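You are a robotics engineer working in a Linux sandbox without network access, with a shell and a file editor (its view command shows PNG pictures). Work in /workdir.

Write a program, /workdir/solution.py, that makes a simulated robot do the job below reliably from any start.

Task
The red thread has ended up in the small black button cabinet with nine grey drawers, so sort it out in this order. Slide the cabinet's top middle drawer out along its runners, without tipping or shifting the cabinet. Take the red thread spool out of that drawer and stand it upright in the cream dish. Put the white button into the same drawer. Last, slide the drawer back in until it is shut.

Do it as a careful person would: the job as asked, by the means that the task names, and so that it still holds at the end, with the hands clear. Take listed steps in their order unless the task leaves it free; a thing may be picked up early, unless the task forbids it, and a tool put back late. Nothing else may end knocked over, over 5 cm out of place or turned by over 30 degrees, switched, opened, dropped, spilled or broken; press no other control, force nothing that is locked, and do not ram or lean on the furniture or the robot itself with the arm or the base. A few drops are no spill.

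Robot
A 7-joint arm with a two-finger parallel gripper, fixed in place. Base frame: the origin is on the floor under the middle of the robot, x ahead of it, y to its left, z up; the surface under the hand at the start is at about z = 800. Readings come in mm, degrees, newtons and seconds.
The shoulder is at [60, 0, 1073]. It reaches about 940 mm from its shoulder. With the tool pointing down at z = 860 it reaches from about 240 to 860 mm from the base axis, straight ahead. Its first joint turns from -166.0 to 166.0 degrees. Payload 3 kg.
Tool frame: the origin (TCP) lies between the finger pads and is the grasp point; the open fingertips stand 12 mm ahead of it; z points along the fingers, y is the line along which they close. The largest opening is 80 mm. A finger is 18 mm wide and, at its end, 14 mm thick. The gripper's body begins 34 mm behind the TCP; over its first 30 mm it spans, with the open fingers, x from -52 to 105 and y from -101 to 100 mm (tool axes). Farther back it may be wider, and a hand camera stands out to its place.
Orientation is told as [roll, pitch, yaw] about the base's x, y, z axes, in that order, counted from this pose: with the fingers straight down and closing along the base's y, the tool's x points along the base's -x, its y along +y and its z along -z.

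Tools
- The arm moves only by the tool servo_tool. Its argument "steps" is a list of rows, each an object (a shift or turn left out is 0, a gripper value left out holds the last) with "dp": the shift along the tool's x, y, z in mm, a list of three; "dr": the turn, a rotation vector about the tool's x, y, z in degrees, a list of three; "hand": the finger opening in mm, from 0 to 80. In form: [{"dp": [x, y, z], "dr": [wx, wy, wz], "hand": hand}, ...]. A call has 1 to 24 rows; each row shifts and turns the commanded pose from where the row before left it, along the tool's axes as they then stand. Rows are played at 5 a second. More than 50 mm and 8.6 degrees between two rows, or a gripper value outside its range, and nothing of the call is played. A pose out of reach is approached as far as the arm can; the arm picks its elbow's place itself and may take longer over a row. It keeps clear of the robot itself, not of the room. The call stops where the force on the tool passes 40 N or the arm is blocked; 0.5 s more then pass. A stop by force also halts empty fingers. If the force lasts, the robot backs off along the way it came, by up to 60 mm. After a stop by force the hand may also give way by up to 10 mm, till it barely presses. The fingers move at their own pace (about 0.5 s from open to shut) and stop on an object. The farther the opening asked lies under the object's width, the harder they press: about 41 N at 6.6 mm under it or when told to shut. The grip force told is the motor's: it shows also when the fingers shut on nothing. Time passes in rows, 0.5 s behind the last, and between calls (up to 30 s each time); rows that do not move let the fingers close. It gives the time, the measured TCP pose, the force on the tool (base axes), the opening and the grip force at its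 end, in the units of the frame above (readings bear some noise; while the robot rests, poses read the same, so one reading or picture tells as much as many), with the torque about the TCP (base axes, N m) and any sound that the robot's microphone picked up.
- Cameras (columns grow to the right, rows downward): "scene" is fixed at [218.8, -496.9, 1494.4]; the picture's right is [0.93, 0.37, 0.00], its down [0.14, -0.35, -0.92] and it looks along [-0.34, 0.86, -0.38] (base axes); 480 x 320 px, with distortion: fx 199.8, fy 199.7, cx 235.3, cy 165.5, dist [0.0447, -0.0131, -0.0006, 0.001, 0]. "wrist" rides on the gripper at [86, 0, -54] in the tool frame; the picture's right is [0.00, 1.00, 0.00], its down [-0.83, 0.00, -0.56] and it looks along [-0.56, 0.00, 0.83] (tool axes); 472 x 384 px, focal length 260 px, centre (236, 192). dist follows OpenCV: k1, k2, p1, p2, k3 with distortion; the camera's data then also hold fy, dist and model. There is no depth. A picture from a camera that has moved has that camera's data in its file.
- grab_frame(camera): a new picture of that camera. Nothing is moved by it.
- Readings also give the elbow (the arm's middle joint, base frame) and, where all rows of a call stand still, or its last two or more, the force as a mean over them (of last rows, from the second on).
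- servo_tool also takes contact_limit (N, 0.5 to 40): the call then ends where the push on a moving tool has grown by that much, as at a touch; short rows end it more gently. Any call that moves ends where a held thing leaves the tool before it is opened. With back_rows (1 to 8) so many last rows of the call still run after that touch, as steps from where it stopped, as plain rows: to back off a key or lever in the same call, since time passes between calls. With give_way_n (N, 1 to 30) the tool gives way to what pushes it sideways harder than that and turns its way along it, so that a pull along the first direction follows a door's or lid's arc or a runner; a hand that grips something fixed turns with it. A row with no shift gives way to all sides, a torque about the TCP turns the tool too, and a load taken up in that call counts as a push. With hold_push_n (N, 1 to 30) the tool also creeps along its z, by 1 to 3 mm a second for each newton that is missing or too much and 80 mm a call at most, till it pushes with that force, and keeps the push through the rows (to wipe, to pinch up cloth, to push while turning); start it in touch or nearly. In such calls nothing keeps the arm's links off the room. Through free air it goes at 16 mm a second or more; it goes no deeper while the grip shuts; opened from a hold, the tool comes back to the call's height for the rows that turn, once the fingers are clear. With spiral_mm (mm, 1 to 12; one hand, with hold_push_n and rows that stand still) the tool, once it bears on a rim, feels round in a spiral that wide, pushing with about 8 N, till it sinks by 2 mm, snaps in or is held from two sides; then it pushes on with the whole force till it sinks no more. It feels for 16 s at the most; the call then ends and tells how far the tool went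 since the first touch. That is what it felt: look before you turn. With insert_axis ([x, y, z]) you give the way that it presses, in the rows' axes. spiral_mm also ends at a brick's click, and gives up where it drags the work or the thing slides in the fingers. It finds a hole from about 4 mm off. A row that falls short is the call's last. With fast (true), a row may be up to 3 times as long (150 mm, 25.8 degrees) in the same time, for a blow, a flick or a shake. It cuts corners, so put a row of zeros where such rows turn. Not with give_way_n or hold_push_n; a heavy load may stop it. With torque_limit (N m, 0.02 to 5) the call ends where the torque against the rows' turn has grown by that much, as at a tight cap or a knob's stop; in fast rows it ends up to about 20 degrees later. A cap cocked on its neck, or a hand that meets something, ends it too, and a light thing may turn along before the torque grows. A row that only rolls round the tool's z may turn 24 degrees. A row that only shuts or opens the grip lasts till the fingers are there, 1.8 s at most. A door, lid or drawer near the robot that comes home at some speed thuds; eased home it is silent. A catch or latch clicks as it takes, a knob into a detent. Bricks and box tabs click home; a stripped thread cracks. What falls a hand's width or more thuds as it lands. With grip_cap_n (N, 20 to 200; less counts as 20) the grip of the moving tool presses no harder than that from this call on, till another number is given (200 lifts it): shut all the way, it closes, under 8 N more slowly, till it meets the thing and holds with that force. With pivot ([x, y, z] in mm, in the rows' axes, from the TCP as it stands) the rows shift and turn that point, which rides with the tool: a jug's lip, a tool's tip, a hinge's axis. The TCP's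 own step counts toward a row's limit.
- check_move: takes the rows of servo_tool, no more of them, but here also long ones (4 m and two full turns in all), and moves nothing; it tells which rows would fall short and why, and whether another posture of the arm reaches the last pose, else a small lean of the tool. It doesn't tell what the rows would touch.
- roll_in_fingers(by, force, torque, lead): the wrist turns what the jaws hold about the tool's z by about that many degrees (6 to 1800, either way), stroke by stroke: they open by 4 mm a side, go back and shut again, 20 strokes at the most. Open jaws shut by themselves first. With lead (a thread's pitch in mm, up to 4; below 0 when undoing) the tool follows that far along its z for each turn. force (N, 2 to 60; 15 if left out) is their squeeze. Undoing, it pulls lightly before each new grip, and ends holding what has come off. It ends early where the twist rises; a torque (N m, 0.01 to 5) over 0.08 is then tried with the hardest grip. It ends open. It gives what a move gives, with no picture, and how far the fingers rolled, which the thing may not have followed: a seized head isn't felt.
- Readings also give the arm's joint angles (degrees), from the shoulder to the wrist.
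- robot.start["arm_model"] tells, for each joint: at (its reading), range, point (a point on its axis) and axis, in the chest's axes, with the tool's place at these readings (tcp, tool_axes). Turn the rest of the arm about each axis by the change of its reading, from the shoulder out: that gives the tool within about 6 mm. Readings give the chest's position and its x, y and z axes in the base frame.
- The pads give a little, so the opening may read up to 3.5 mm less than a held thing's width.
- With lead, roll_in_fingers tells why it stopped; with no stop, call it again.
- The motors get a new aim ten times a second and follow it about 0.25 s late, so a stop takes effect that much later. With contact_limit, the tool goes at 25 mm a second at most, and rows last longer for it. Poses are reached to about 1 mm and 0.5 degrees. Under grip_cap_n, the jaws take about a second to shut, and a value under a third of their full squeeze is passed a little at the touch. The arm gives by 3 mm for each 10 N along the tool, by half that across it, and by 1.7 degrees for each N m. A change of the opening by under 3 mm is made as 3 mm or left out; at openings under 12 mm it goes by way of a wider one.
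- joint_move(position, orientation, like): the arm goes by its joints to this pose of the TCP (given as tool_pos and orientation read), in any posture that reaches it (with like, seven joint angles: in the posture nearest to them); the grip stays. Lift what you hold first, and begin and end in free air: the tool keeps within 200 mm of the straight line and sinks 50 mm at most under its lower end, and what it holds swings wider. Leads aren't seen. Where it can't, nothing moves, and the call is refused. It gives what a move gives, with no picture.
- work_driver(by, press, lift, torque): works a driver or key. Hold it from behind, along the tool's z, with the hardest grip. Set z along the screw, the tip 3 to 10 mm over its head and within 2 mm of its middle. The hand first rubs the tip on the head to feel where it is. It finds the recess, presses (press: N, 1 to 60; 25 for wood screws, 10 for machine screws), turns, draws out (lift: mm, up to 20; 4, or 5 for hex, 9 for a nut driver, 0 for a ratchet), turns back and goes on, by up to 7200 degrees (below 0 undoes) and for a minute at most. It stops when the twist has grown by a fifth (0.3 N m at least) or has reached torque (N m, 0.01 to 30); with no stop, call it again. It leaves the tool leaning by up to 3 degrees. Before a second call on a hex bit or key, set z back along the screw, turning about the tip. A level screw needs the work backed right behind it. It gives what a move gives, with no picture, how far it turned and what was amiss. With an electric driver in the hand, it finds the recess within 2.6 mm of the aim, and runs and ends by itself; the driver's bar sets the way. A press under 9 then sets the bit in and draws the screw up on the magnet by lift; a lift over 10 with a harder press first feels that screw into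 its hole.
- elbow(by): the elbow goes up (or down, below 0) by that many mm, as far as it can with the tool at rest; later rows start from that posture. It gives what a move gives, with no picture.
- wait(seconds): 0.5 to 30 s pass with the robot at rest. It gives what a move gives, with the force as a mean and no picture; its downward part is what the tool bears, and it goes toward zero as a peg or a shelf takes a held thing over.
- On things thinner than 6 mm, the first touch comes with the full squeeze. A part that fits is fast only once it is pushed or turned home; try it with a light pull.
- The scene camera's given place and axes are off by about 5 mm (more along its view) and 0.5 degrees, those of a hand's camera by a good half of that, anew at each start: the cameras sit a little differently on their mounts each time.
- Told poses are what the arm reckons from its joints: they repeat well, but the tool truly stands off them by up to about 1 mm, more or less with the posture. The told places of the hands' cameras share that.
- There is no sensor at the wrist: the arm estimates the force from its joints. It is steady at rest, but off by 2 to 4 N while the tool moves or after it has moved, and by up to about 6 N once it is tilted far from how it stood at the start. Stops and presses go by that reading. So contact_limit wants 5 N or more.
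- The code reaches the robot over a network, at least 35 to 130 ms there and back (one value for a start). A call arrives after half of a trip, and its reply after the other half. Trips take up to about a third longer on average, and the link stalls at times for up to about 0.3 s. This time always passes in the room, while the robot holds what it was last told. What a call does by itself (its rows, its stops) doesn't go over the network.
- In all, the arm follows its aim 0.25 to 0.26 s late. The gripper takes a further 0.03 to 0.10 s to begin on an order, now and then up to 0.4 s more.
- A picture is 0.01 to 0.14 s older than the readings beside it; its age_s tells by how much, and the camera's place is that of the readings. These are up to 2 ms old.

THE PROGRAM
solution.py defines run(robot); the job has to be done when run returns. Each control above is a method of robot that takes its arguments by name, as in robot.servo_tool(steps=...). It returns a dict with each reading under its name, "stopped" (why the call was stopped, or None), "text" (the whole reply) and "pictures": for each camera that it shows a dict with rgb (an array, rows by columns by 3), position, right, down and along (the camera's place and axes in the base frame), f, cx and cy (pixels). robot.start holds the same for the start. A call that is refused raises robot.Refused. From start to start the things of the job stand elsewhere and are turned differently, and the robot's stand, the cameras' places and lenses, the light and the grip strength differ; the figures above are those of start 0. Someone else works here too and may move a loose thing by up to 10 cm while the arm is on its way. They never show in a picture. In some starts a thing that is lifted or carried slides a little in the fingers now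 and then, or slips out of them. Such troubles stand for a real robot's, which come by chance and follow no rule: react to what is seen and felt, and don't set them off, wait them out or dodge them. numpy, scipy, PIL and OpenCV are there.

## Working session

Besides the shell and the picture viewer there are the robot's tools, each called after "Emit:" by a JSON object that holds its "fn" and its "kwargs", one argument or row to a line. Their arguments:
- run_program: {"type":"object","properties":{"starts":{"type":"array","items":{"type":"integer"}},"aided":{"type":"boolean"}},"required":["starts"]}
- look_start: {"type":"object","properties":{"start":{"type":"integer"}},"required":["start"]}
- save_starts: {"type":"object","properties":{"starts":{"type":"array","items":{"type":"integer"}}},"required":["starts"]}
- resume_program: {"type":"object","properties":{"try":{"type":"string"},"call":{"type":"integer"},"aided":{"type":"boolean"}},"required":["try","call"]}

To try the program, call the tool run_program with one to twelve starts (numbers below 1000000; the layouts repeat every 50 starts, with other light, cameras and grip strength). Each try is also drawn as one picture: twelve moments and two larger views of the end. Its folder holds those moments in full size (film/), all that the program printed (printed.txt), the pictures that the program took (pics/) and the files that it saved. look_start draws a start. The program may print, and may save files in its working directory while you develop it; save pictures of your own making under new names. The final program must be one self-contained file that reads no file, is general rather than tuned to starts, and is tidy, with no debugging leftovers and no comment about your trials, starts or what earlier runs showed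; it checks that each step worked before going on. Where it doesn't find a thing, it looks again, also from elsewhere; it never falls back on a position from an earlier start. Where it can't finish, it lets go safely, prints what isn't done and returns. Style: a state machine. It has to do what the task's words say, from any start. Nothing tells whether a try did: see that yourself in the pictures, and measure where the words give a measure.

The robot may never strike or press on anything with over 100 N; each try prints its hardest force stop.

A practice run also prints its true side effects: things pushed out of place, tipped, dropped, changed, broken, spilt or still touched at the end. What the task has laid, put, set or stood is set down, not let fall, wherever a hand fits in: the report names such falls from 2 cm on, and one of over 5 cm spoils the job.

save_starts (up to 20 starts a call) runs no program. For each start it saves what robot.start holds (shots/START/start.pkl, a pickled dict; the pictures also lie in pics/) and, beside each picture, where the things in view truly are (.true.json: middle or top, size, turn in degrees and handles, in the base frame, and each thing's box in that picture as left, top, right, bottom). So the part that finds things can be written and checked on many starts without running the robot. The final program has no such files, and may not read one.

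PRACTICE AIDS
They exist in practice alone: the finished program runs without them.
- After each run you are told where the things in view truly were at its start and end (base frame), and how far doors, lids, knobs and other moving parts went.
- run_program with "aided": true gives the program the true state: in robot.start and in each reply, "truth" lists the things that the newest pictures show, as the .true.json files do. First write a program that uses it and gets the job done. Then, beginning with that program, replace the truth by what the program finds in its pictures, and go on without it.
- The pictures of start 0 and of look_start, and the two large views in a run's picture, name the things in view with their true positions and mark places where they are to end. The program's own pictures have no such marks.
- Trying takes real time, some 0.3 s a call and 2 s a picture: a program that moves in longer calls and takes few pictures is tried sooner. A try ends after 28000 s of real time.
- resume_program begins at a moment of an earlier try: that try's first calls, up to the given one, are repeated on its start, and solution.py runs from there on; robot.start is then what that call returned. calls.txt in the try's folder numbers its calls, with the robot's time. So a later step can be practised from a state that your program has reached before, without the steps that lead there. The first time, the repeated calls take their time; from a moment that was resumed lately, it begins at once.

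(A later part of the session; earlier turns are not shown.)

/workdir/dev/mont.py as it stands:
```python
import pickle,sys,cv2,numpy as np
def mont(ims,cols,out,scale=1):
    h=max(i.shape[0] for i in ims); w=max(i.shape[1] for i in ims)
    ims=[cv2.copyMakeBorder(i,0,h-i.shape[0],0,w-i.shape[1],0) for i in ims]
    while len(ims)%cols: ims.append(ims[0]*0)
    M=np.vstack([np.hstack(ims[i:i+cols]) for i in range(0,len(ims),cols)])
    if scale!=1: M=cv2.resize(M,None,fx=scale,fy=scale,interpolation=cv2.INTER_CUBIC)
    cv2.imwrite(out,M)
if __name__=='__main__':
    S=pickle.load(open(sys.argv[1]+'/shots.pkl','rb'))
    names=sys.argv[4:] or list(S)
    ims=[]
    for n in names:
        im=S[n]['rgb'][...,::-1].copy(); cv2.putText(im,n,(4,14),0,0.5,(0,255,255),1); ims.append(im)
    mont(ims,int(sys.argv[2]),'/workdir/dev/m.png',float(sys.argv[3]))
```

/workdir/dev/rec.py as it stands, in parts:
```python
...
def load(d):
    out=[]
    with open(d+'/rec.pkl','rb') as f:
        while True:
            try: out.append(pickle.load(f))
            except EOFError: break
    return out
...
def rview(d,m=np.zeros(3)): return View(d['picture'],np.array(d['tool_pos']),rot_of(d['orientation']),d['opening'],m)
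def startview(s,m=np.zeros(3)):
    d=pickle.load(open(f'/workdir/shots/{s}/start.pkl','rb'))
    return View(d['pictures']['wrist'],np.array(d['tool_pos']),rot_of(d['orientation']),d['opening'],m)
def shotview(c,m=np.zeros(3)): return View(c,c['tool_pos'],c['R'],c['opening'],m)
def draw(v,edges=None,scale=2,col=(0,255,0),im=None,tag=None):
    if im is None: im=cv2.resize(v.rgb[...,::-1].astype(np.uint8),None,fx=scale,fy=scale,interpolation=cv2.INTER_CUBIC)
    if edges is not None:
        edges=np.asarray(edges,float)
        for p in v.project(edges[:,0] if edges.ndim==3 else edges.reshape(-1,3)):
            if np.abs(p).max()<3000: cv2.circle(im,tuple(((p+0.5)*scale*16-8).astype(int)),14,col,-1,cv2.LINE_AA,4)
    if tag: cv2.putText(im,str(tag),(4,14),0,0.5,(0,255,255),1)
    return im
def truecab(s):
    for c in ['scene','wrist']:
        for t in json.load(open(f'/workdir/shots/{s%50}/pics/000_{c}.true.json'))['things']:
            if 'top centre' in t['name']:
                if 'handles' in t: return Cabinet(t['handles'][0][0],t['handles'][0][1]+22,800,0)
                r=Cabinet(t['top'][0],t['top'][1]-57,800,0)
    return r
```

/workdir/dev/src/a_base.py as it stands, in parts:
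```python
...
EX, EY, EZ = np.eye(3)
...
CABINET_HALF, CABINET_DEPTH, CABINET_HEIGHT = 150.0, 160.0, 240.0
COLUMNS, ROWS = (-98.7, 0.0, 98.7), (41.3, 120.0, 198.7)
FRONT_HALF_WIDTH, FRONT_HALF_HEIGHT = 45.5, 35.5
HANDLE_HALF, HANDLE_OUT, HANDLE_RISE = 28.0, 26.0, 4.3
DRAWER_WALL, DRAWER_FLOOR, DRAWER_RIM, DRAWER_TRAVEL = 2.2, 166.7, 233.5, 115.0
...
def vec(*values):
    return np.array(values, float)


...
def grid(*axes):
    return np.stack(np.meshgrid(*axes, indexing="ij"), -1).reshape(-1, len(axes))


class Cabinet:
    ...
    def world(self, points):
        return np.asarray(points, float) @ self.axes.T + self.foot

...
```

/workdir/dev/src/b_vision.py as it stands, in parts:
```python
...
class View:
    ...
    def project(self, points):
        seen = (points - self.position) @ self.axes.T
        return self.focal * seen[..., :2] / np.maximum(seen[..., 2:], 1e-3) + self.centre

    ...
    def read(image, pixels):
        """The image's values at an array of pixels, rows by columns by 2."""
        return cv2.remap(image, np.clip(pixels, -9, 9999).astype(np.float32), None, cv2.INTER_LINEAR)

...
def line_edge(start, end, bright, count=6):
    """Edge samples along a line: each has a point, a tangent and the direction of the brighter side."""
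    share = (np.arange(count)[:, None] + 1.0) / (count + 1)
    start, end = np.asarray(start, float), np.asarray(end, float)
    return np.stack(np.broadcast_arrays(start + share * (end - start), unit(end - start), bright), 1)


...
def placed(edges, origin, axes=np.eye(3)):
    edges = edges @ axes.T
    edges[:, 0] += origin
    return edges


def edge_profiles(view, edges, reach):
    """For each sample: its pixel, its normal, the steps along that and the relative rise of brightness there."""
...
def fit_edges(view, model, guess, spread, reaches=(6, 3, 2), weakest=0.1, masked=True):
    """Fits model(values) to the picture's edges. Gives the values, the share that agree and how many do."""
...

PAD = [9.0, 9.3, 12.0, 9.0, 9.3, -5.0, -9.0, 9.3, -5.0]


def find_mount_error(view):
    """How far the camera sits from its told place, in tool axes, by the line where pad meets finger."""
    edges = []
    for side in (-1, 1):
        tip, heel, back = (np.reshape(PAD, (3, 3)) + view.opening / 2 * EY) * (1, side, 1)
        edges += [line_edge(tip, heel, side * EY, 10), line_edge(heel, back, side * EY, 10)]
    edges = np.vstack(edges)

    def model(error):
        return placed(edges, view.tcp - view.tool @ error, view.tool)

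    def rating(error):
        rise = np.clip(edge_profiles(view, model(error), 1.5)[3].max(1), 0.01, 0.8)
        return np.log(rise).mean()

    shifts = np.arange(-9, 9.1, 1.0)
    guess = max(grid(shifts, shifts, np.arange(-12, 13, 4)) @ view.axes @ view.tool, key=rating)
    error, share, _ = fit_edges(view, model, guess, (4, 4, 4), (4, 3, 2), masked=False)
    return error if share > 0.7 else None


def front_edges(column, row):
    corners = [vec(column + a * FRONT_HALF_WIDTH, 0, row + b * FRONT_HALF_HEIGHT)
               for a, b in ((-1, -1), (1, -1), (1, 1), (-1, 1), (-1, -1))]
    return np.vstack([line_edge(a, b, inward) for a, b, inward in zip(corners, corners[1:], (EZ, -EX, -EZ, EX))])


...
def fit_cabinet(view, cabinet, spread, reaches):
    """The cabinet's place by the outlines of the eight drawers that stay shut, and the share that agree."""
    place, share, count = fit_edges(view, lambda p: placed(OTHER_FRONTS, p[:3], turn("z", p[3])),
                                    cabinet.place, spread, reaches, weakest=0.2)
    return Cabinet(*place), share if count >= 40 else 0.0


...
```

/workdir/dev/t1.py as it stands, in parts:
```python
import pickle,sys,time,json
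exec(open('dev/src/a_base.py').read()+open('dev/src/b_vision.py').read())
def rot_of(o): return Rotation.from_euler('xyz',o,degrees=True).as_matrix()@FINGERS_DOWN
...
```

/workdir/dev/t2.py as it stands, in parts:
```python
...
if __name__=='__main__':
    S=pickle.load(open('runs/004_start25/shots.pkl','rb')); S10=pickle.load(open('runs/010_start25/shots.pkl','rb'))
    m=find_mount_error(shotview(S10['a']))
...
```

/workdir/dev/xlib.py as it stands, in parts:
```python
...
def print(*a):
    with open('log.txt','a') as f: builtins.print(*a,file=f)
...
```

View /workdir/dev/m.png

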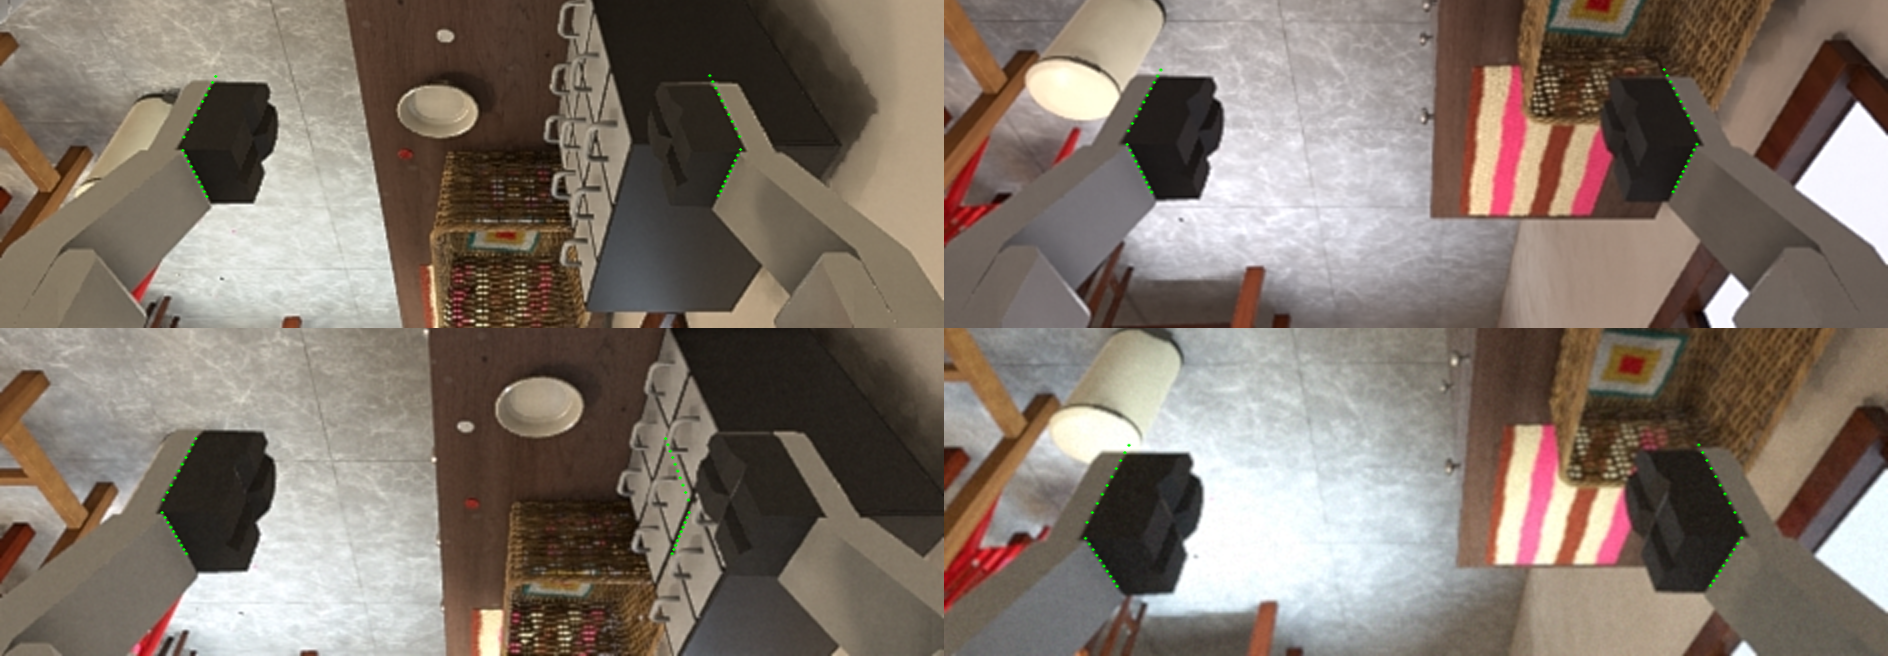

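```bash
cd /workdir; cat > dev/t5.py <<'E'
exec(open('/workdir/dev/rec.py').read())
r=load('runs/011_start4')
print(r[0]['joint angles'],r[0]['tool_pos'])
for i in (1,3,13,15,17,20): print(i,len(r[i]['kw']['steps']),r[i]['text'][:520].split('truth')[0],'\n')
for s in range(50):
    d=pickle.load(open(f'shots/{s}/start.pkl','rb'))
    if d['tool_pos'][0]<50: print(s,d['tool_pos'],d['joint angles'])
E
python3 dev/t5.py; grep servo runs/011_start10/log.txt | head -4;  grep servo runs/011_start27/log.txt | head -4;  grep servo runs/011_start35/log.txt
```

```text
[86.7, -10.9, 25.0, 107.4, 4.7, 82.6, 110.7] [-150.1, 461.2, 1222.3]
1 8 t: 4.8
tool_pos: [-139.0, 426.0, 1255.5]
orientation: [0.2, 0.1, 34.2]
contact_force: [-0.2, 0.5, -2.0]
torque: [-0.06, -0.06, 0.02]
opening: 80.0
grasp_force: 0.1
joint angles: [134.9, -16.5, -16.7, 108.6, -4.6, 87.1, 84.9]
elbow: [87.0, 7.0, 1398.1]
out of reach, approached as far as the arm can: row 5 (row 5: the arm would meet the robot's body; short by 5.0 mm and 3.0 degrees)
joints allow a turn about the tool's z of: [0.0, -90.0]
chest position: [0.0, -0.0, 1073.1]
chest axes: [[1.0, 0.0, 0.0], [0.0, 1.0, 0.0 

3 8 t: 8.6
tool_pos: [-138.9, 426.3, 1255.5]
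orientation: [0.0, 0.0, 94.3]
contact_force: [-1.3, -0.4, -1.3]
torque: [0.03, -0.08, 0.02]
opening: 80.0
grasp_force: 0.1
joint angles: [140.8, -16.9, -21.6, 108.4, -6.2, 87.5, 26.1]
elbow: [94.0, 12.1, 1398.1]
joints allow a turn about the tool's z of: [20.0, -70.0]
chest position: [0.0, -0.0, 1073.1]
chest axes: [[1.0, 0.0, 0.0], [0.0, 1.0, 0.0], [0.0, 0.0, 1.0]] 

13 3 t: 19.6
tool_pos: [259.1, 330.1, 832.5]
orientation: [0.1, -35.0, 64.3]
contact_force: [0.5, -0.7, -0.2]
torque: [0.09, -0.28, -0.02]
opening: 40.0
grasp_force: 0.1
joint angles: [147.5, -33.4, -108.5, 155.4, -147.7, 21.0, 109.2]
elbow: [267.0, -39.0, 1322.1]
joints allow a turn about the tool's z of: [70.0, -350.0]
chest position: [0.0, 0.1, 1073.1]
chest axes: [[1.0, 0.0001, 0.0], [-0.0001, 1.0, -0.0001], [0.0, 0.0001, 1.0]] 

15 8 t: 20.6
tool_pos: [214.6, 293.5, 874.2]
orientation: [0.0, -34.9, 64.1]
contact_force: [1.8, 0.1, -1.7]
torque: [0.12, 0.08, 0.05]
opening: 40.0
grasp_force: 0.0
joint angles: [119.7, -30.0, -81.3, 167.0, -140.3, 18.2, 105.6]
elbow: [203.8, -87.8, 1352.8]
out of reach, approached as far as the arm can: row 2 (row 2: the arm would meet the robot's body; short by 10.0 mm and 0.0 degrees)
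joints allow a turn about the tool's z of: [0.0, -350.0]
chest position: [0.0, -0.0, 1073.1]
chest axes: [[1.0, 0.0, 0.0], [0.0, 1. 

17 5 t: 21.9
tool_pos: [214.7, 293.6, 874.3]
orientation: [0.1, -34.9, 64.1]
contact_force: [1.5, -0.2, -1.2]
torque: [0.18, 0.07, 0.03]
opening: 80.0
grasp_force: 0.1
joint angles: [119.8, -30.0, -81.4, 167.0, -140.4, 18.1, 105.6]
elbow: [203.8, -87.8, 1352.8]
out of reach, approached as far as the arm can: row 1 (row 1: the arm would meet the robot's body; short by 33.0 mm and 8.0 degrees)
joints allow a turn about the tool's z of: [0.0, -350.0]
chest position: [0.0, -0.0, 1073.1]
chest axes: [[1.0, 0.0, 0.0], [0.0, 1 

20 6 t: 24.8
tool_pos: [244.2, 175.6, 1063.3]
orientation: [-32.5, -45.9, 124.7]
contact_force: [1.9, 0.4, -1.3]
torque: [0.11, -0.17, 0.01]
opening: 80.0
grasp_force: 0.0
joint angles: [63.2, -53.8, -51.7, 161.9, -163.7, -32.7, 74.1]
elbow: [16.0, -230.1, 1300.9]
out of reach, approached as far as the arm can: row 1 (row 1: joint 5, 6 at its end (1 is at the shoulder); short by 10.0 mm and 4.0 degrees)
joints allow a turn about the tool's z of: [40.0, -280.0]
chest position: [0.0, -0.0, 1073.1]
chest axes: [[1.0, 0.0,  

4 [-150.1, 461.2, 1222.3] [86.7, -10.9, 25.0, 107.4, 4.7, 82.6, 110.7]
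9 [-128.4, 468.0, 1221.8] [71.1, -13.0, 36.3, 107.8, 7.6, 82.9, 105.7]
10 [-180.7, 520.0, 1222.5] [115.9, 2.2, -1.1, 93.5, 0.0, 84.3, 114.8]
11 [-15.8, 457.5, 1270.9] [43.0, -24.8, 43.7, 106.4, 16.8, 91.9, 84.5]
16 [-55.8, 382.8, 1268.9] [82.3, -29.1, 17.9, 116.9, 8.6, 91.1, 98.2]
19 [-123.0, 471.5, 1222.3] [64.8, -13.7, 41.1, 107.4, 9.0, 83.1, 104.0]
27 [-87.3, 552.9, 1295.1] [111.5, 5.2, -7.1, 78.8, 0.7, 96.0, 104.5]
28 [-113.1, 471.8, 1222.2] [66.5, -14.0, 38.5, 108.1, 8.7, 83.0, 103.1]
29 [18.3, 397.3, 1283.7] [42.9, -36.3, 35.5, 113.5, 20.3, 96.9, 75.4]
32 [-79.1, 478.3, 1222.5] [45.8, -19.8, 51.1, 108.5, 15.3, 84.4, 93.8]
36 [34.5, 474.2, 1320.1] [50.6, -15.2, 34.9, 94.9, 8.7, 97.6, 85.7]
41 [48.6, 514.4, 1244.1] [53.5, -10.0, 34.1, 102.3, 5.6, 85.9, 86.8]
44 [-55.0, 487.4, 1222.1] [58.6, -14.6, 39.2, 108.4, 9.2, 83.1, 95.8]
  #1 servo 4.8 [-153.7, 442.6, 1258.0] [0, 0, 38] F [0.1, 1.6, -1.5] op 79.9 q [158, -15, -36, 104, -9, 88, 86] 
  #3 servo 8.7 [-154.0, 442.4, 1258.5] [0, 0, 98] F [-1.4, -0.8, 0.1] op 79.9 q [160, -16, -38, 104, -9, 88, 26] 
  #5 servo 13.1 [207.6, 355.9, 1126.5] [0, 8, 68] F [-0.5, 0.8, 1.0] op 79.9 q [118, -36, -42, 134, -21, 83, 21] 
  #7 servo 14.8 [240.1, 431.3, 1047.6] [0, -20, 67] F [-1.8, 1.1, -1.2] op 79.9 q [115, -30, -49, 148, -38, 36, 27] 
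  #1 servo 6.4 [-66.1, 414.8, 1280.0] [0, 0, 60] F [0.8, 0.4, 0.2] op 80.1 q [1, 41, 132, 108, -30, 100, 74] 
  #3 servo 10.3 [-65.6, 415.0, 1279.9] [0, 0, 120] F [0.8, 0.4, 0.2] op 80.1 q [14, 51, 130, 107, -39, 107, 23] 
  #5 servo 14.2 [229.1, 506.3, 1145.5] [0, 8, 90] F [-0.3, 0.8, 1.9] op 80.1 q [1, 60, 108, 101, -54, 107, 20] 
  #7 servo 16.1 [228.5, 586.6, 1068.5] [0, -20, 90] F [-1.4, 0.5, 0.8] op 80.1 q [-3, 72, 102, 116, -77, 75, 26] 
  #1 servo 4.8 [44.4, 417.4, 1280.1] [0, 0, 60] F [0.5, 0.3, -0.2] op 80.0 q [66, -26, 19, 112, 8, 92, 24] 
  #3 servo 8.7 [44.6, 417.5, 1279.8] [0, 0, 120] F [-1.5, -0.8, -0.2] op 80.0 q [76, -24, 12, 112, 5, 92, -33] 
  #5 servo 12.3 [228.5, 406.2, 1146.1] [0, 8, 90] F [-2.2, 0.2, 1.4] op 80.0 q [64, -17, 4, 124, -2, 80, -22] 
  #7 servo 14.1 [229.0, 485.7, 1068.8] [0, -20, 90] F [-0.1, -0.8, 1.1] op 80.0 q [67, -13, 2, 140, 13, 35, -29] 
  #9 servo 15.5 [229.9, 546.5, 1051.1] [0, -35, 90] F [0.7, -0.1, 0.8] op 68.0 q [74, -4, 0, 138, 37, 15, -48] 
  #11 servo 17.3 [229.8, 426.4, 928.4] [0, -36, 90] F [2.3, 0.6, 0.6] op 80.0 q [80, -3, -5, 150, 100, 8, -112] 
  #13 servo 18.6 [269.6, 485.6, 856.9] [0, -35, 90] F [0.8, 1.0, 0.5] op 40.0 q [82, 17, -10, 134, 110, 14, -124] 
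  #15 servo 21.1 [230.5, 395.5, 947.5] [0, 0, 90] F [-1.4, 0.7, -2.0] op 40.0 q [56, -9, 11, 149, 2, 40, -25] 
  #17 servo 23.1 [170.4, 426.1, 1097.7] [0, 0, 50] F [-1.5, 0.4, -1.4] op 80.0 q [54, -21, 20, 136, 8, 65, 19] 
  #19 servo 25.0 [250.1, 400.3, 1299.4] [0, -20, 90] F [0.4, 0.5, 0.0] op 80.0 q [59, -30, 1, 120, 11, 73, -32] 
  #20 servo 26.8 [250.0, 400.3, 1399.3] [0, -60, 110] F [0.6, -0.9, -0.6] op 80.0 q [74, -39, -16, 125, 41, 57, -64] 
```

```bash
cd /workdir; python3 - <<'E'
s=open('dev/src/b_vision.py').read()
s=s.replace("PAD = [9.0, 9.3, 12.0, 9.0, 9.3, -5.0, -9.0, 9.3, -5.0]","PAD = [9.0, 9.3, 9.0, 9.0, 9.3, -5.0, -9.0, 9.3, -5.0]")
s=s.replace("""        return np.log(rise).mean()
""","""        return np.log(rise).reshape(4, -1).mean(1).min() - np.sum((error / 25) ** 2)
""")
open('dev/src/b_vision.py','w').write(s)
E
cat > dev/t6.py <<'E'
exec(open('/workdir/dev/rec.py').read())
def pad_edges(P,op):
    edges=[]
    for side in (-1, 1):
        tip, heel, back = (np.reshape(P, (3, 3)) + op / 2 * EY) * (1, side, 1)
        edges += [line_edge(tip, heel, side * EY, 10), line_edge(heel, back, side * EY, 10)]
    return np.vstack(edges)
data=[]
def add(s,v):
    e=find_mount_error(v)
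    if e is None or np.abs(e).max()>8.5: print('bad',s,v.opening,e); return
    ed=placed(pad_edges(PAD,v.opening),v.tcp-v.tool@e,v.tool)
    px,n,st,rise=edge_profiles(v,ed,2.5); b=rise.argmax(1)
    w=np.maximum(rise,0)**2*(np.abs(st-st[b,None])<1.3)+1e-12
    data.append((s,v,px+n*((w@st)/w.sum(1))[:,None],n,rise.max(1)>0.15,e))
for s in range(50): add(s,startview(s))
for d in glob.glob('runs/011_*'):
    s=int(d.split('start')[1])
    for r in load(d)[1:]:
        if 'picture' in r: add(s,rview(r))
S=pickle.load(open('runs/010_start25/shots.pkl','rb'))
for n in ['o','b0','b1','g3','p','b3','b2','r2','g1']: add(25,shotview(S[n]))
def P_of(x): return [x[0],x[3],x[2]+14,x[0],x[1],x[2],x[5],x[4],x[2]]
def res(x):
    P=P_of(x); M=x[6:].reshape(50,3); out=[]
    for s,v,f,n,ok,_ in data:
        ed=pad_edges(P,v.opening)[:,0]@v.tool.T+v.tcp-v.tool@M[s]
        out.append(np.sum(n*(v.project(ed)-f),1)[ok]/2)
    return np.concatenate(out+[M.ravel()/2.5,[(x[5]+x[0])/0.1]])
M0=np.zeros((50,3))
for d in data: M0[d[0]]=d[5]
r=least_squares(res,np.r_[9,9.3,-5,9.3,9.3,-9,M0.ravel()],loss='soft_l1',max_nfev=8)
print(np.round(P_of(r.x),2),r.x[6:].reshape(50,3).mean(0),r.x[6:].reshape(50,3).std(0),np.median(np.abs(r.fun))*2)
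E
time python3 dev/t6.py
```

```text
bad 14 80.1 None
bad 19 79.9 [12.77052827  7.94713961 -6.32463023]
bad 21 79.9 None
bad 45 80.1 None
bad 45 68.1 None
bad 45 80.1 None
[ 10.23   8.92   8.72  10.23   9.    -5.28 -10.25   8.59  -5.28] [ 0.75293274  0.03053493 -0.10896548] [1.83232207 1.95406034 2.7751    ] 0.4413185669091427
real	1m10.764s
user	1m11.539s
sys	0m0.281s
```

```bash
cd /workdir; python3 - <<'E'
s=open('dev/src/b_vision.py').read()
a=s.index("PAD = [");b=s.index("def front_edges")
s=s[:a]+'''def find_mount_error(view):
    """How far the camera sits from its told place, in tool axes, by the line where pad meets finger."""
    edges, pads, metal = [], [], []
    for side in (-1, 1):
        mirror, out = vec(1, side, 1), view.opening / 2 * EY
        tip, heel, back = (vec((9.5, 8.9, 8.8), (9.5, 9.0, -5.2), (-11, 8.6, -5.2)) + out) * mirror
        edges += [line_edge(tip, heel, side * EY, 10), line_edge(heel, back, side * EY, 10)]
        pads.append((grid((9.5,), (3, 5.5, 8), (-4, 1, 6)) + out) * mirror)
        metal.append((np.vstack([grid((9.5,), (10.2,), (-4, 1, 6)), grid((-6, 0, 6), (10.2,), (-5.2,))]) + out) * mirror)
    edges = np.vstack(edges)
    shifts = np.arange(-8, 8.1, 0.5)
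    errors = grid(shifts, shifts, np.arange(-12, 13, 2)) @ view.axes @ view.tool

    def tones(points):
        return np.log(view.read(view.grey, view.project(view.tcp + (points - errors[:, None]) @ view.tool.T)) + 8)

    contrast = np.minimum(*[tones(light).min(1) - tones(dark).max(1) for light, dark in zip(metal, pads)])
    guess = errors[np.argmax(np.minimum(contrast, 0.5) - np.sum((errors / 40) ** 2, 1))]
    error, share, _ = fit_edges(view, lambda e: placed(edges, view.tcp - view.tool @ e, view.tool),
                                guess, (4, 4, 4), (5, 3, 2), masked=False)
    return error if share > 0.85 else None


'''+s[b:]
open('dev/src/b_vision.py','w').write(s)
E
cat > dev/t7.py <<'E'
exec(open('/workdir/dev/rec.py').read())
t=time.time()
E=[find_mount_error(startview(s)) for s in range(50)]
print([s for s in range(50) if E[s] is None],time.time()-t); A=np.array([e for e in E if e is not None]); print(A.mean(0),A.std(0),np.abs(A).max(0))
out=[]
for d in sorted(glob.glob('runs/011_*')):
    s=int(d.split('start')[1]); R=[r for r in load(d) if 'picture' in r]
    if len(R)<5: continue
    es=[find_mount_error(rview(r)) for r in R]; good=np.array([e for e in es if e is not None]); m=np.median(good,0)
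    tc=truecab(s)
    errs=[fit_cabinet(rview(r,m),tc,(10,10,5,3),(6,4,2))[0].place-tc.place for r in R[3:6]]
    out.append(errs)
    print(s,len(es)-len(good),m.round(1),np.abs(good-m).max(0).round(1),np.round(errs,1).tolist())
print(np.mean(out,0).round(2),np.std(out,0).round(2))
E
python3 dev/t7.py
```

```text
[] 2.9917306900024414
[-0.06455666 -0.01723741  0.00541982] [2.00732967 2.03861257 2.97955746] [4.88218805 4.56168004 7.04570986]
1 0 [-0.2 -1.2  0.9] [0.6 0.8 0.7] [[-0.3, 0.4, -1.8, -0.2], [-1.2, 1.3, -1.9, -0.0], [-1.0, 0.9, -1.5, -0.0]]
10 0 [ 2.7  1.8 -6.2] [0.3 0.4 0.8] [[0.5, 1.9, -1.2, -0.2], [-0.8, 1.6, -0.8, -0.1], [-0.8, 1.7, -0.6, -0.2]]
13 0 [-2.9  1.7  3.5] [0.6 0.7 0.6] [[0.1, -0.3, -2.6, 0.0], [-0.2, 0.5, -2.0, -0.1], [-0.2, 0.3, -1.5, -0.0]]
23 0 [-2.9  1.9 -2.6] [0.7 1.  0.6] [[0.4, 3.0, -0.9, -0.2], [-0.3, 2.3, -1.1, -0.3], [-0.5, 2.0, -1.2, -0.3]]
27 0 [ 0.2 -2.3  0.3] [0.8 0.6 0.4] [[-0.2, 2.2, -1.8, 0.0], [-0.0, 2.1, -1.2, 0.0], [-0.8, 1.7, -1.5, 0.1]]
35 0 [ 0.7 -1.4 -2.9] [0.7 0.4 0.6] [[-1.1, 0.9, -1.3, -0.3], [-0.5, 1.5, -1.7, -0.2], [-0.5, 1.2, -1.8, -0.0]]
37 0 [ 0.6 -4.5 -0.1] [0.5 0.9 0.6] [[-2.8, 3.7, -0.5, 0.2], [-1.2, 2.7, -0.3, 0.6], [-0.2, 2.5, -0.8, 0.7]]
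4 0 [ 3.6  1.3 -1. ] [0.5 0.4 0.6] [[2.2, 1.2, -3.0, -0.2], [1.0, 1.9, -1.9, -0.3], [0.0, 1.6, -1.9, -0.4]]
45 0 [-1.9  3.3  2.2] [0.7 0.4 0.7] [[-2.0, -0.2, -2.3, 0.3], [-0.9, 0.7, -2.6, 0.4], [-0.4, 0.5, -2.3, 0.4]]
5 0 [-0.1 -0.5  3.5] [0.4 0.5 0.6] [[-0.3, 1.3, -0.3, 0.5], [-1.4, 2.0, -1.0, 0.6], [-0.9, 2.5, -1.0, 0.6]]
[[-0.34  1.42 -1.57  0.  ]
 [-0.55  1.67 -1.46  0.06]
 [-0.52  1.49 -1.42  0.09]] [[1.33 1.24 0.86 0.24]
 [0.68 0.65 0.65 0.33]
 [0.31 0.73 0.51 0.34]]
```

```bash
cd /workdir; python3 - <<'E'
s=open('dev/src/a_base.py').read()
s=s.replace("(41.3, 120.0, 198.7)","(39.9, 118.6, 197.3)").replace("FRONT_HALF_WIDTH, FRONT_HALF_HEIGHT = 45.5, 35.5","FRONT_HALF_WIDTH, FRONT_HALF_HEIGHT, FRONT_SET_BACK = 45.5, 35.5, 1.4").replace("28.0, 26.0, 4.3","28.0, 26.0, 5.7")
open('dev/src/a_base.py','w').write(s)
s=open('dev/src/b_vision.py').read()
s=s.replace("vec(column + a * FRONT_HALF_WIDTH, 0, row","vec(column + a * FRONT_HALF_WIDTH, FRONT_SET_BACK, row")
open('dev/src/b_vision.py','w').write(s)
E
cat >> dev/rec.py <<'E'
def runviews(d):
    s=int(d.split('start')[1]); R=[r for r in load(d) if 'picture' in r]
    es=[find_mount_error(rview(r)) for r in R[:4]]; m=np.median([e for e in es if e is not None],0)
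    return s,R,[rview(r,m) for r in R]
E
cat > dev/t8.py <<'E'
exec(open('/workdir/dev/rec.py').read())
ims=[];raw=[]
for d in sorted(glob.glob('runs/011_*')):
    if len(load(d))<5: continue
    s,R,V=runviews(d); tc=truecab(s); v=V[3]
    P=tc.world(grid(np.arange(40,-340,-1.25),np.arange(-250,350,1.25),(0,))[:,[1,0,2]]).reshape(304,480,3)
    im=v.read(v.rgb,v.project(P))[...,::-1].astype(np.uint8).copy()
    cv2.putText(im,str(s),(4,14),0,0.5,(0,255,255),1)
    ims.append(im); raw.append(draw(v,scale=1,tag=s))
mont(raw[:4]+ims,4,'dev/m.png')
E
python3 dev/t8.py
```

```text
(no output)
```

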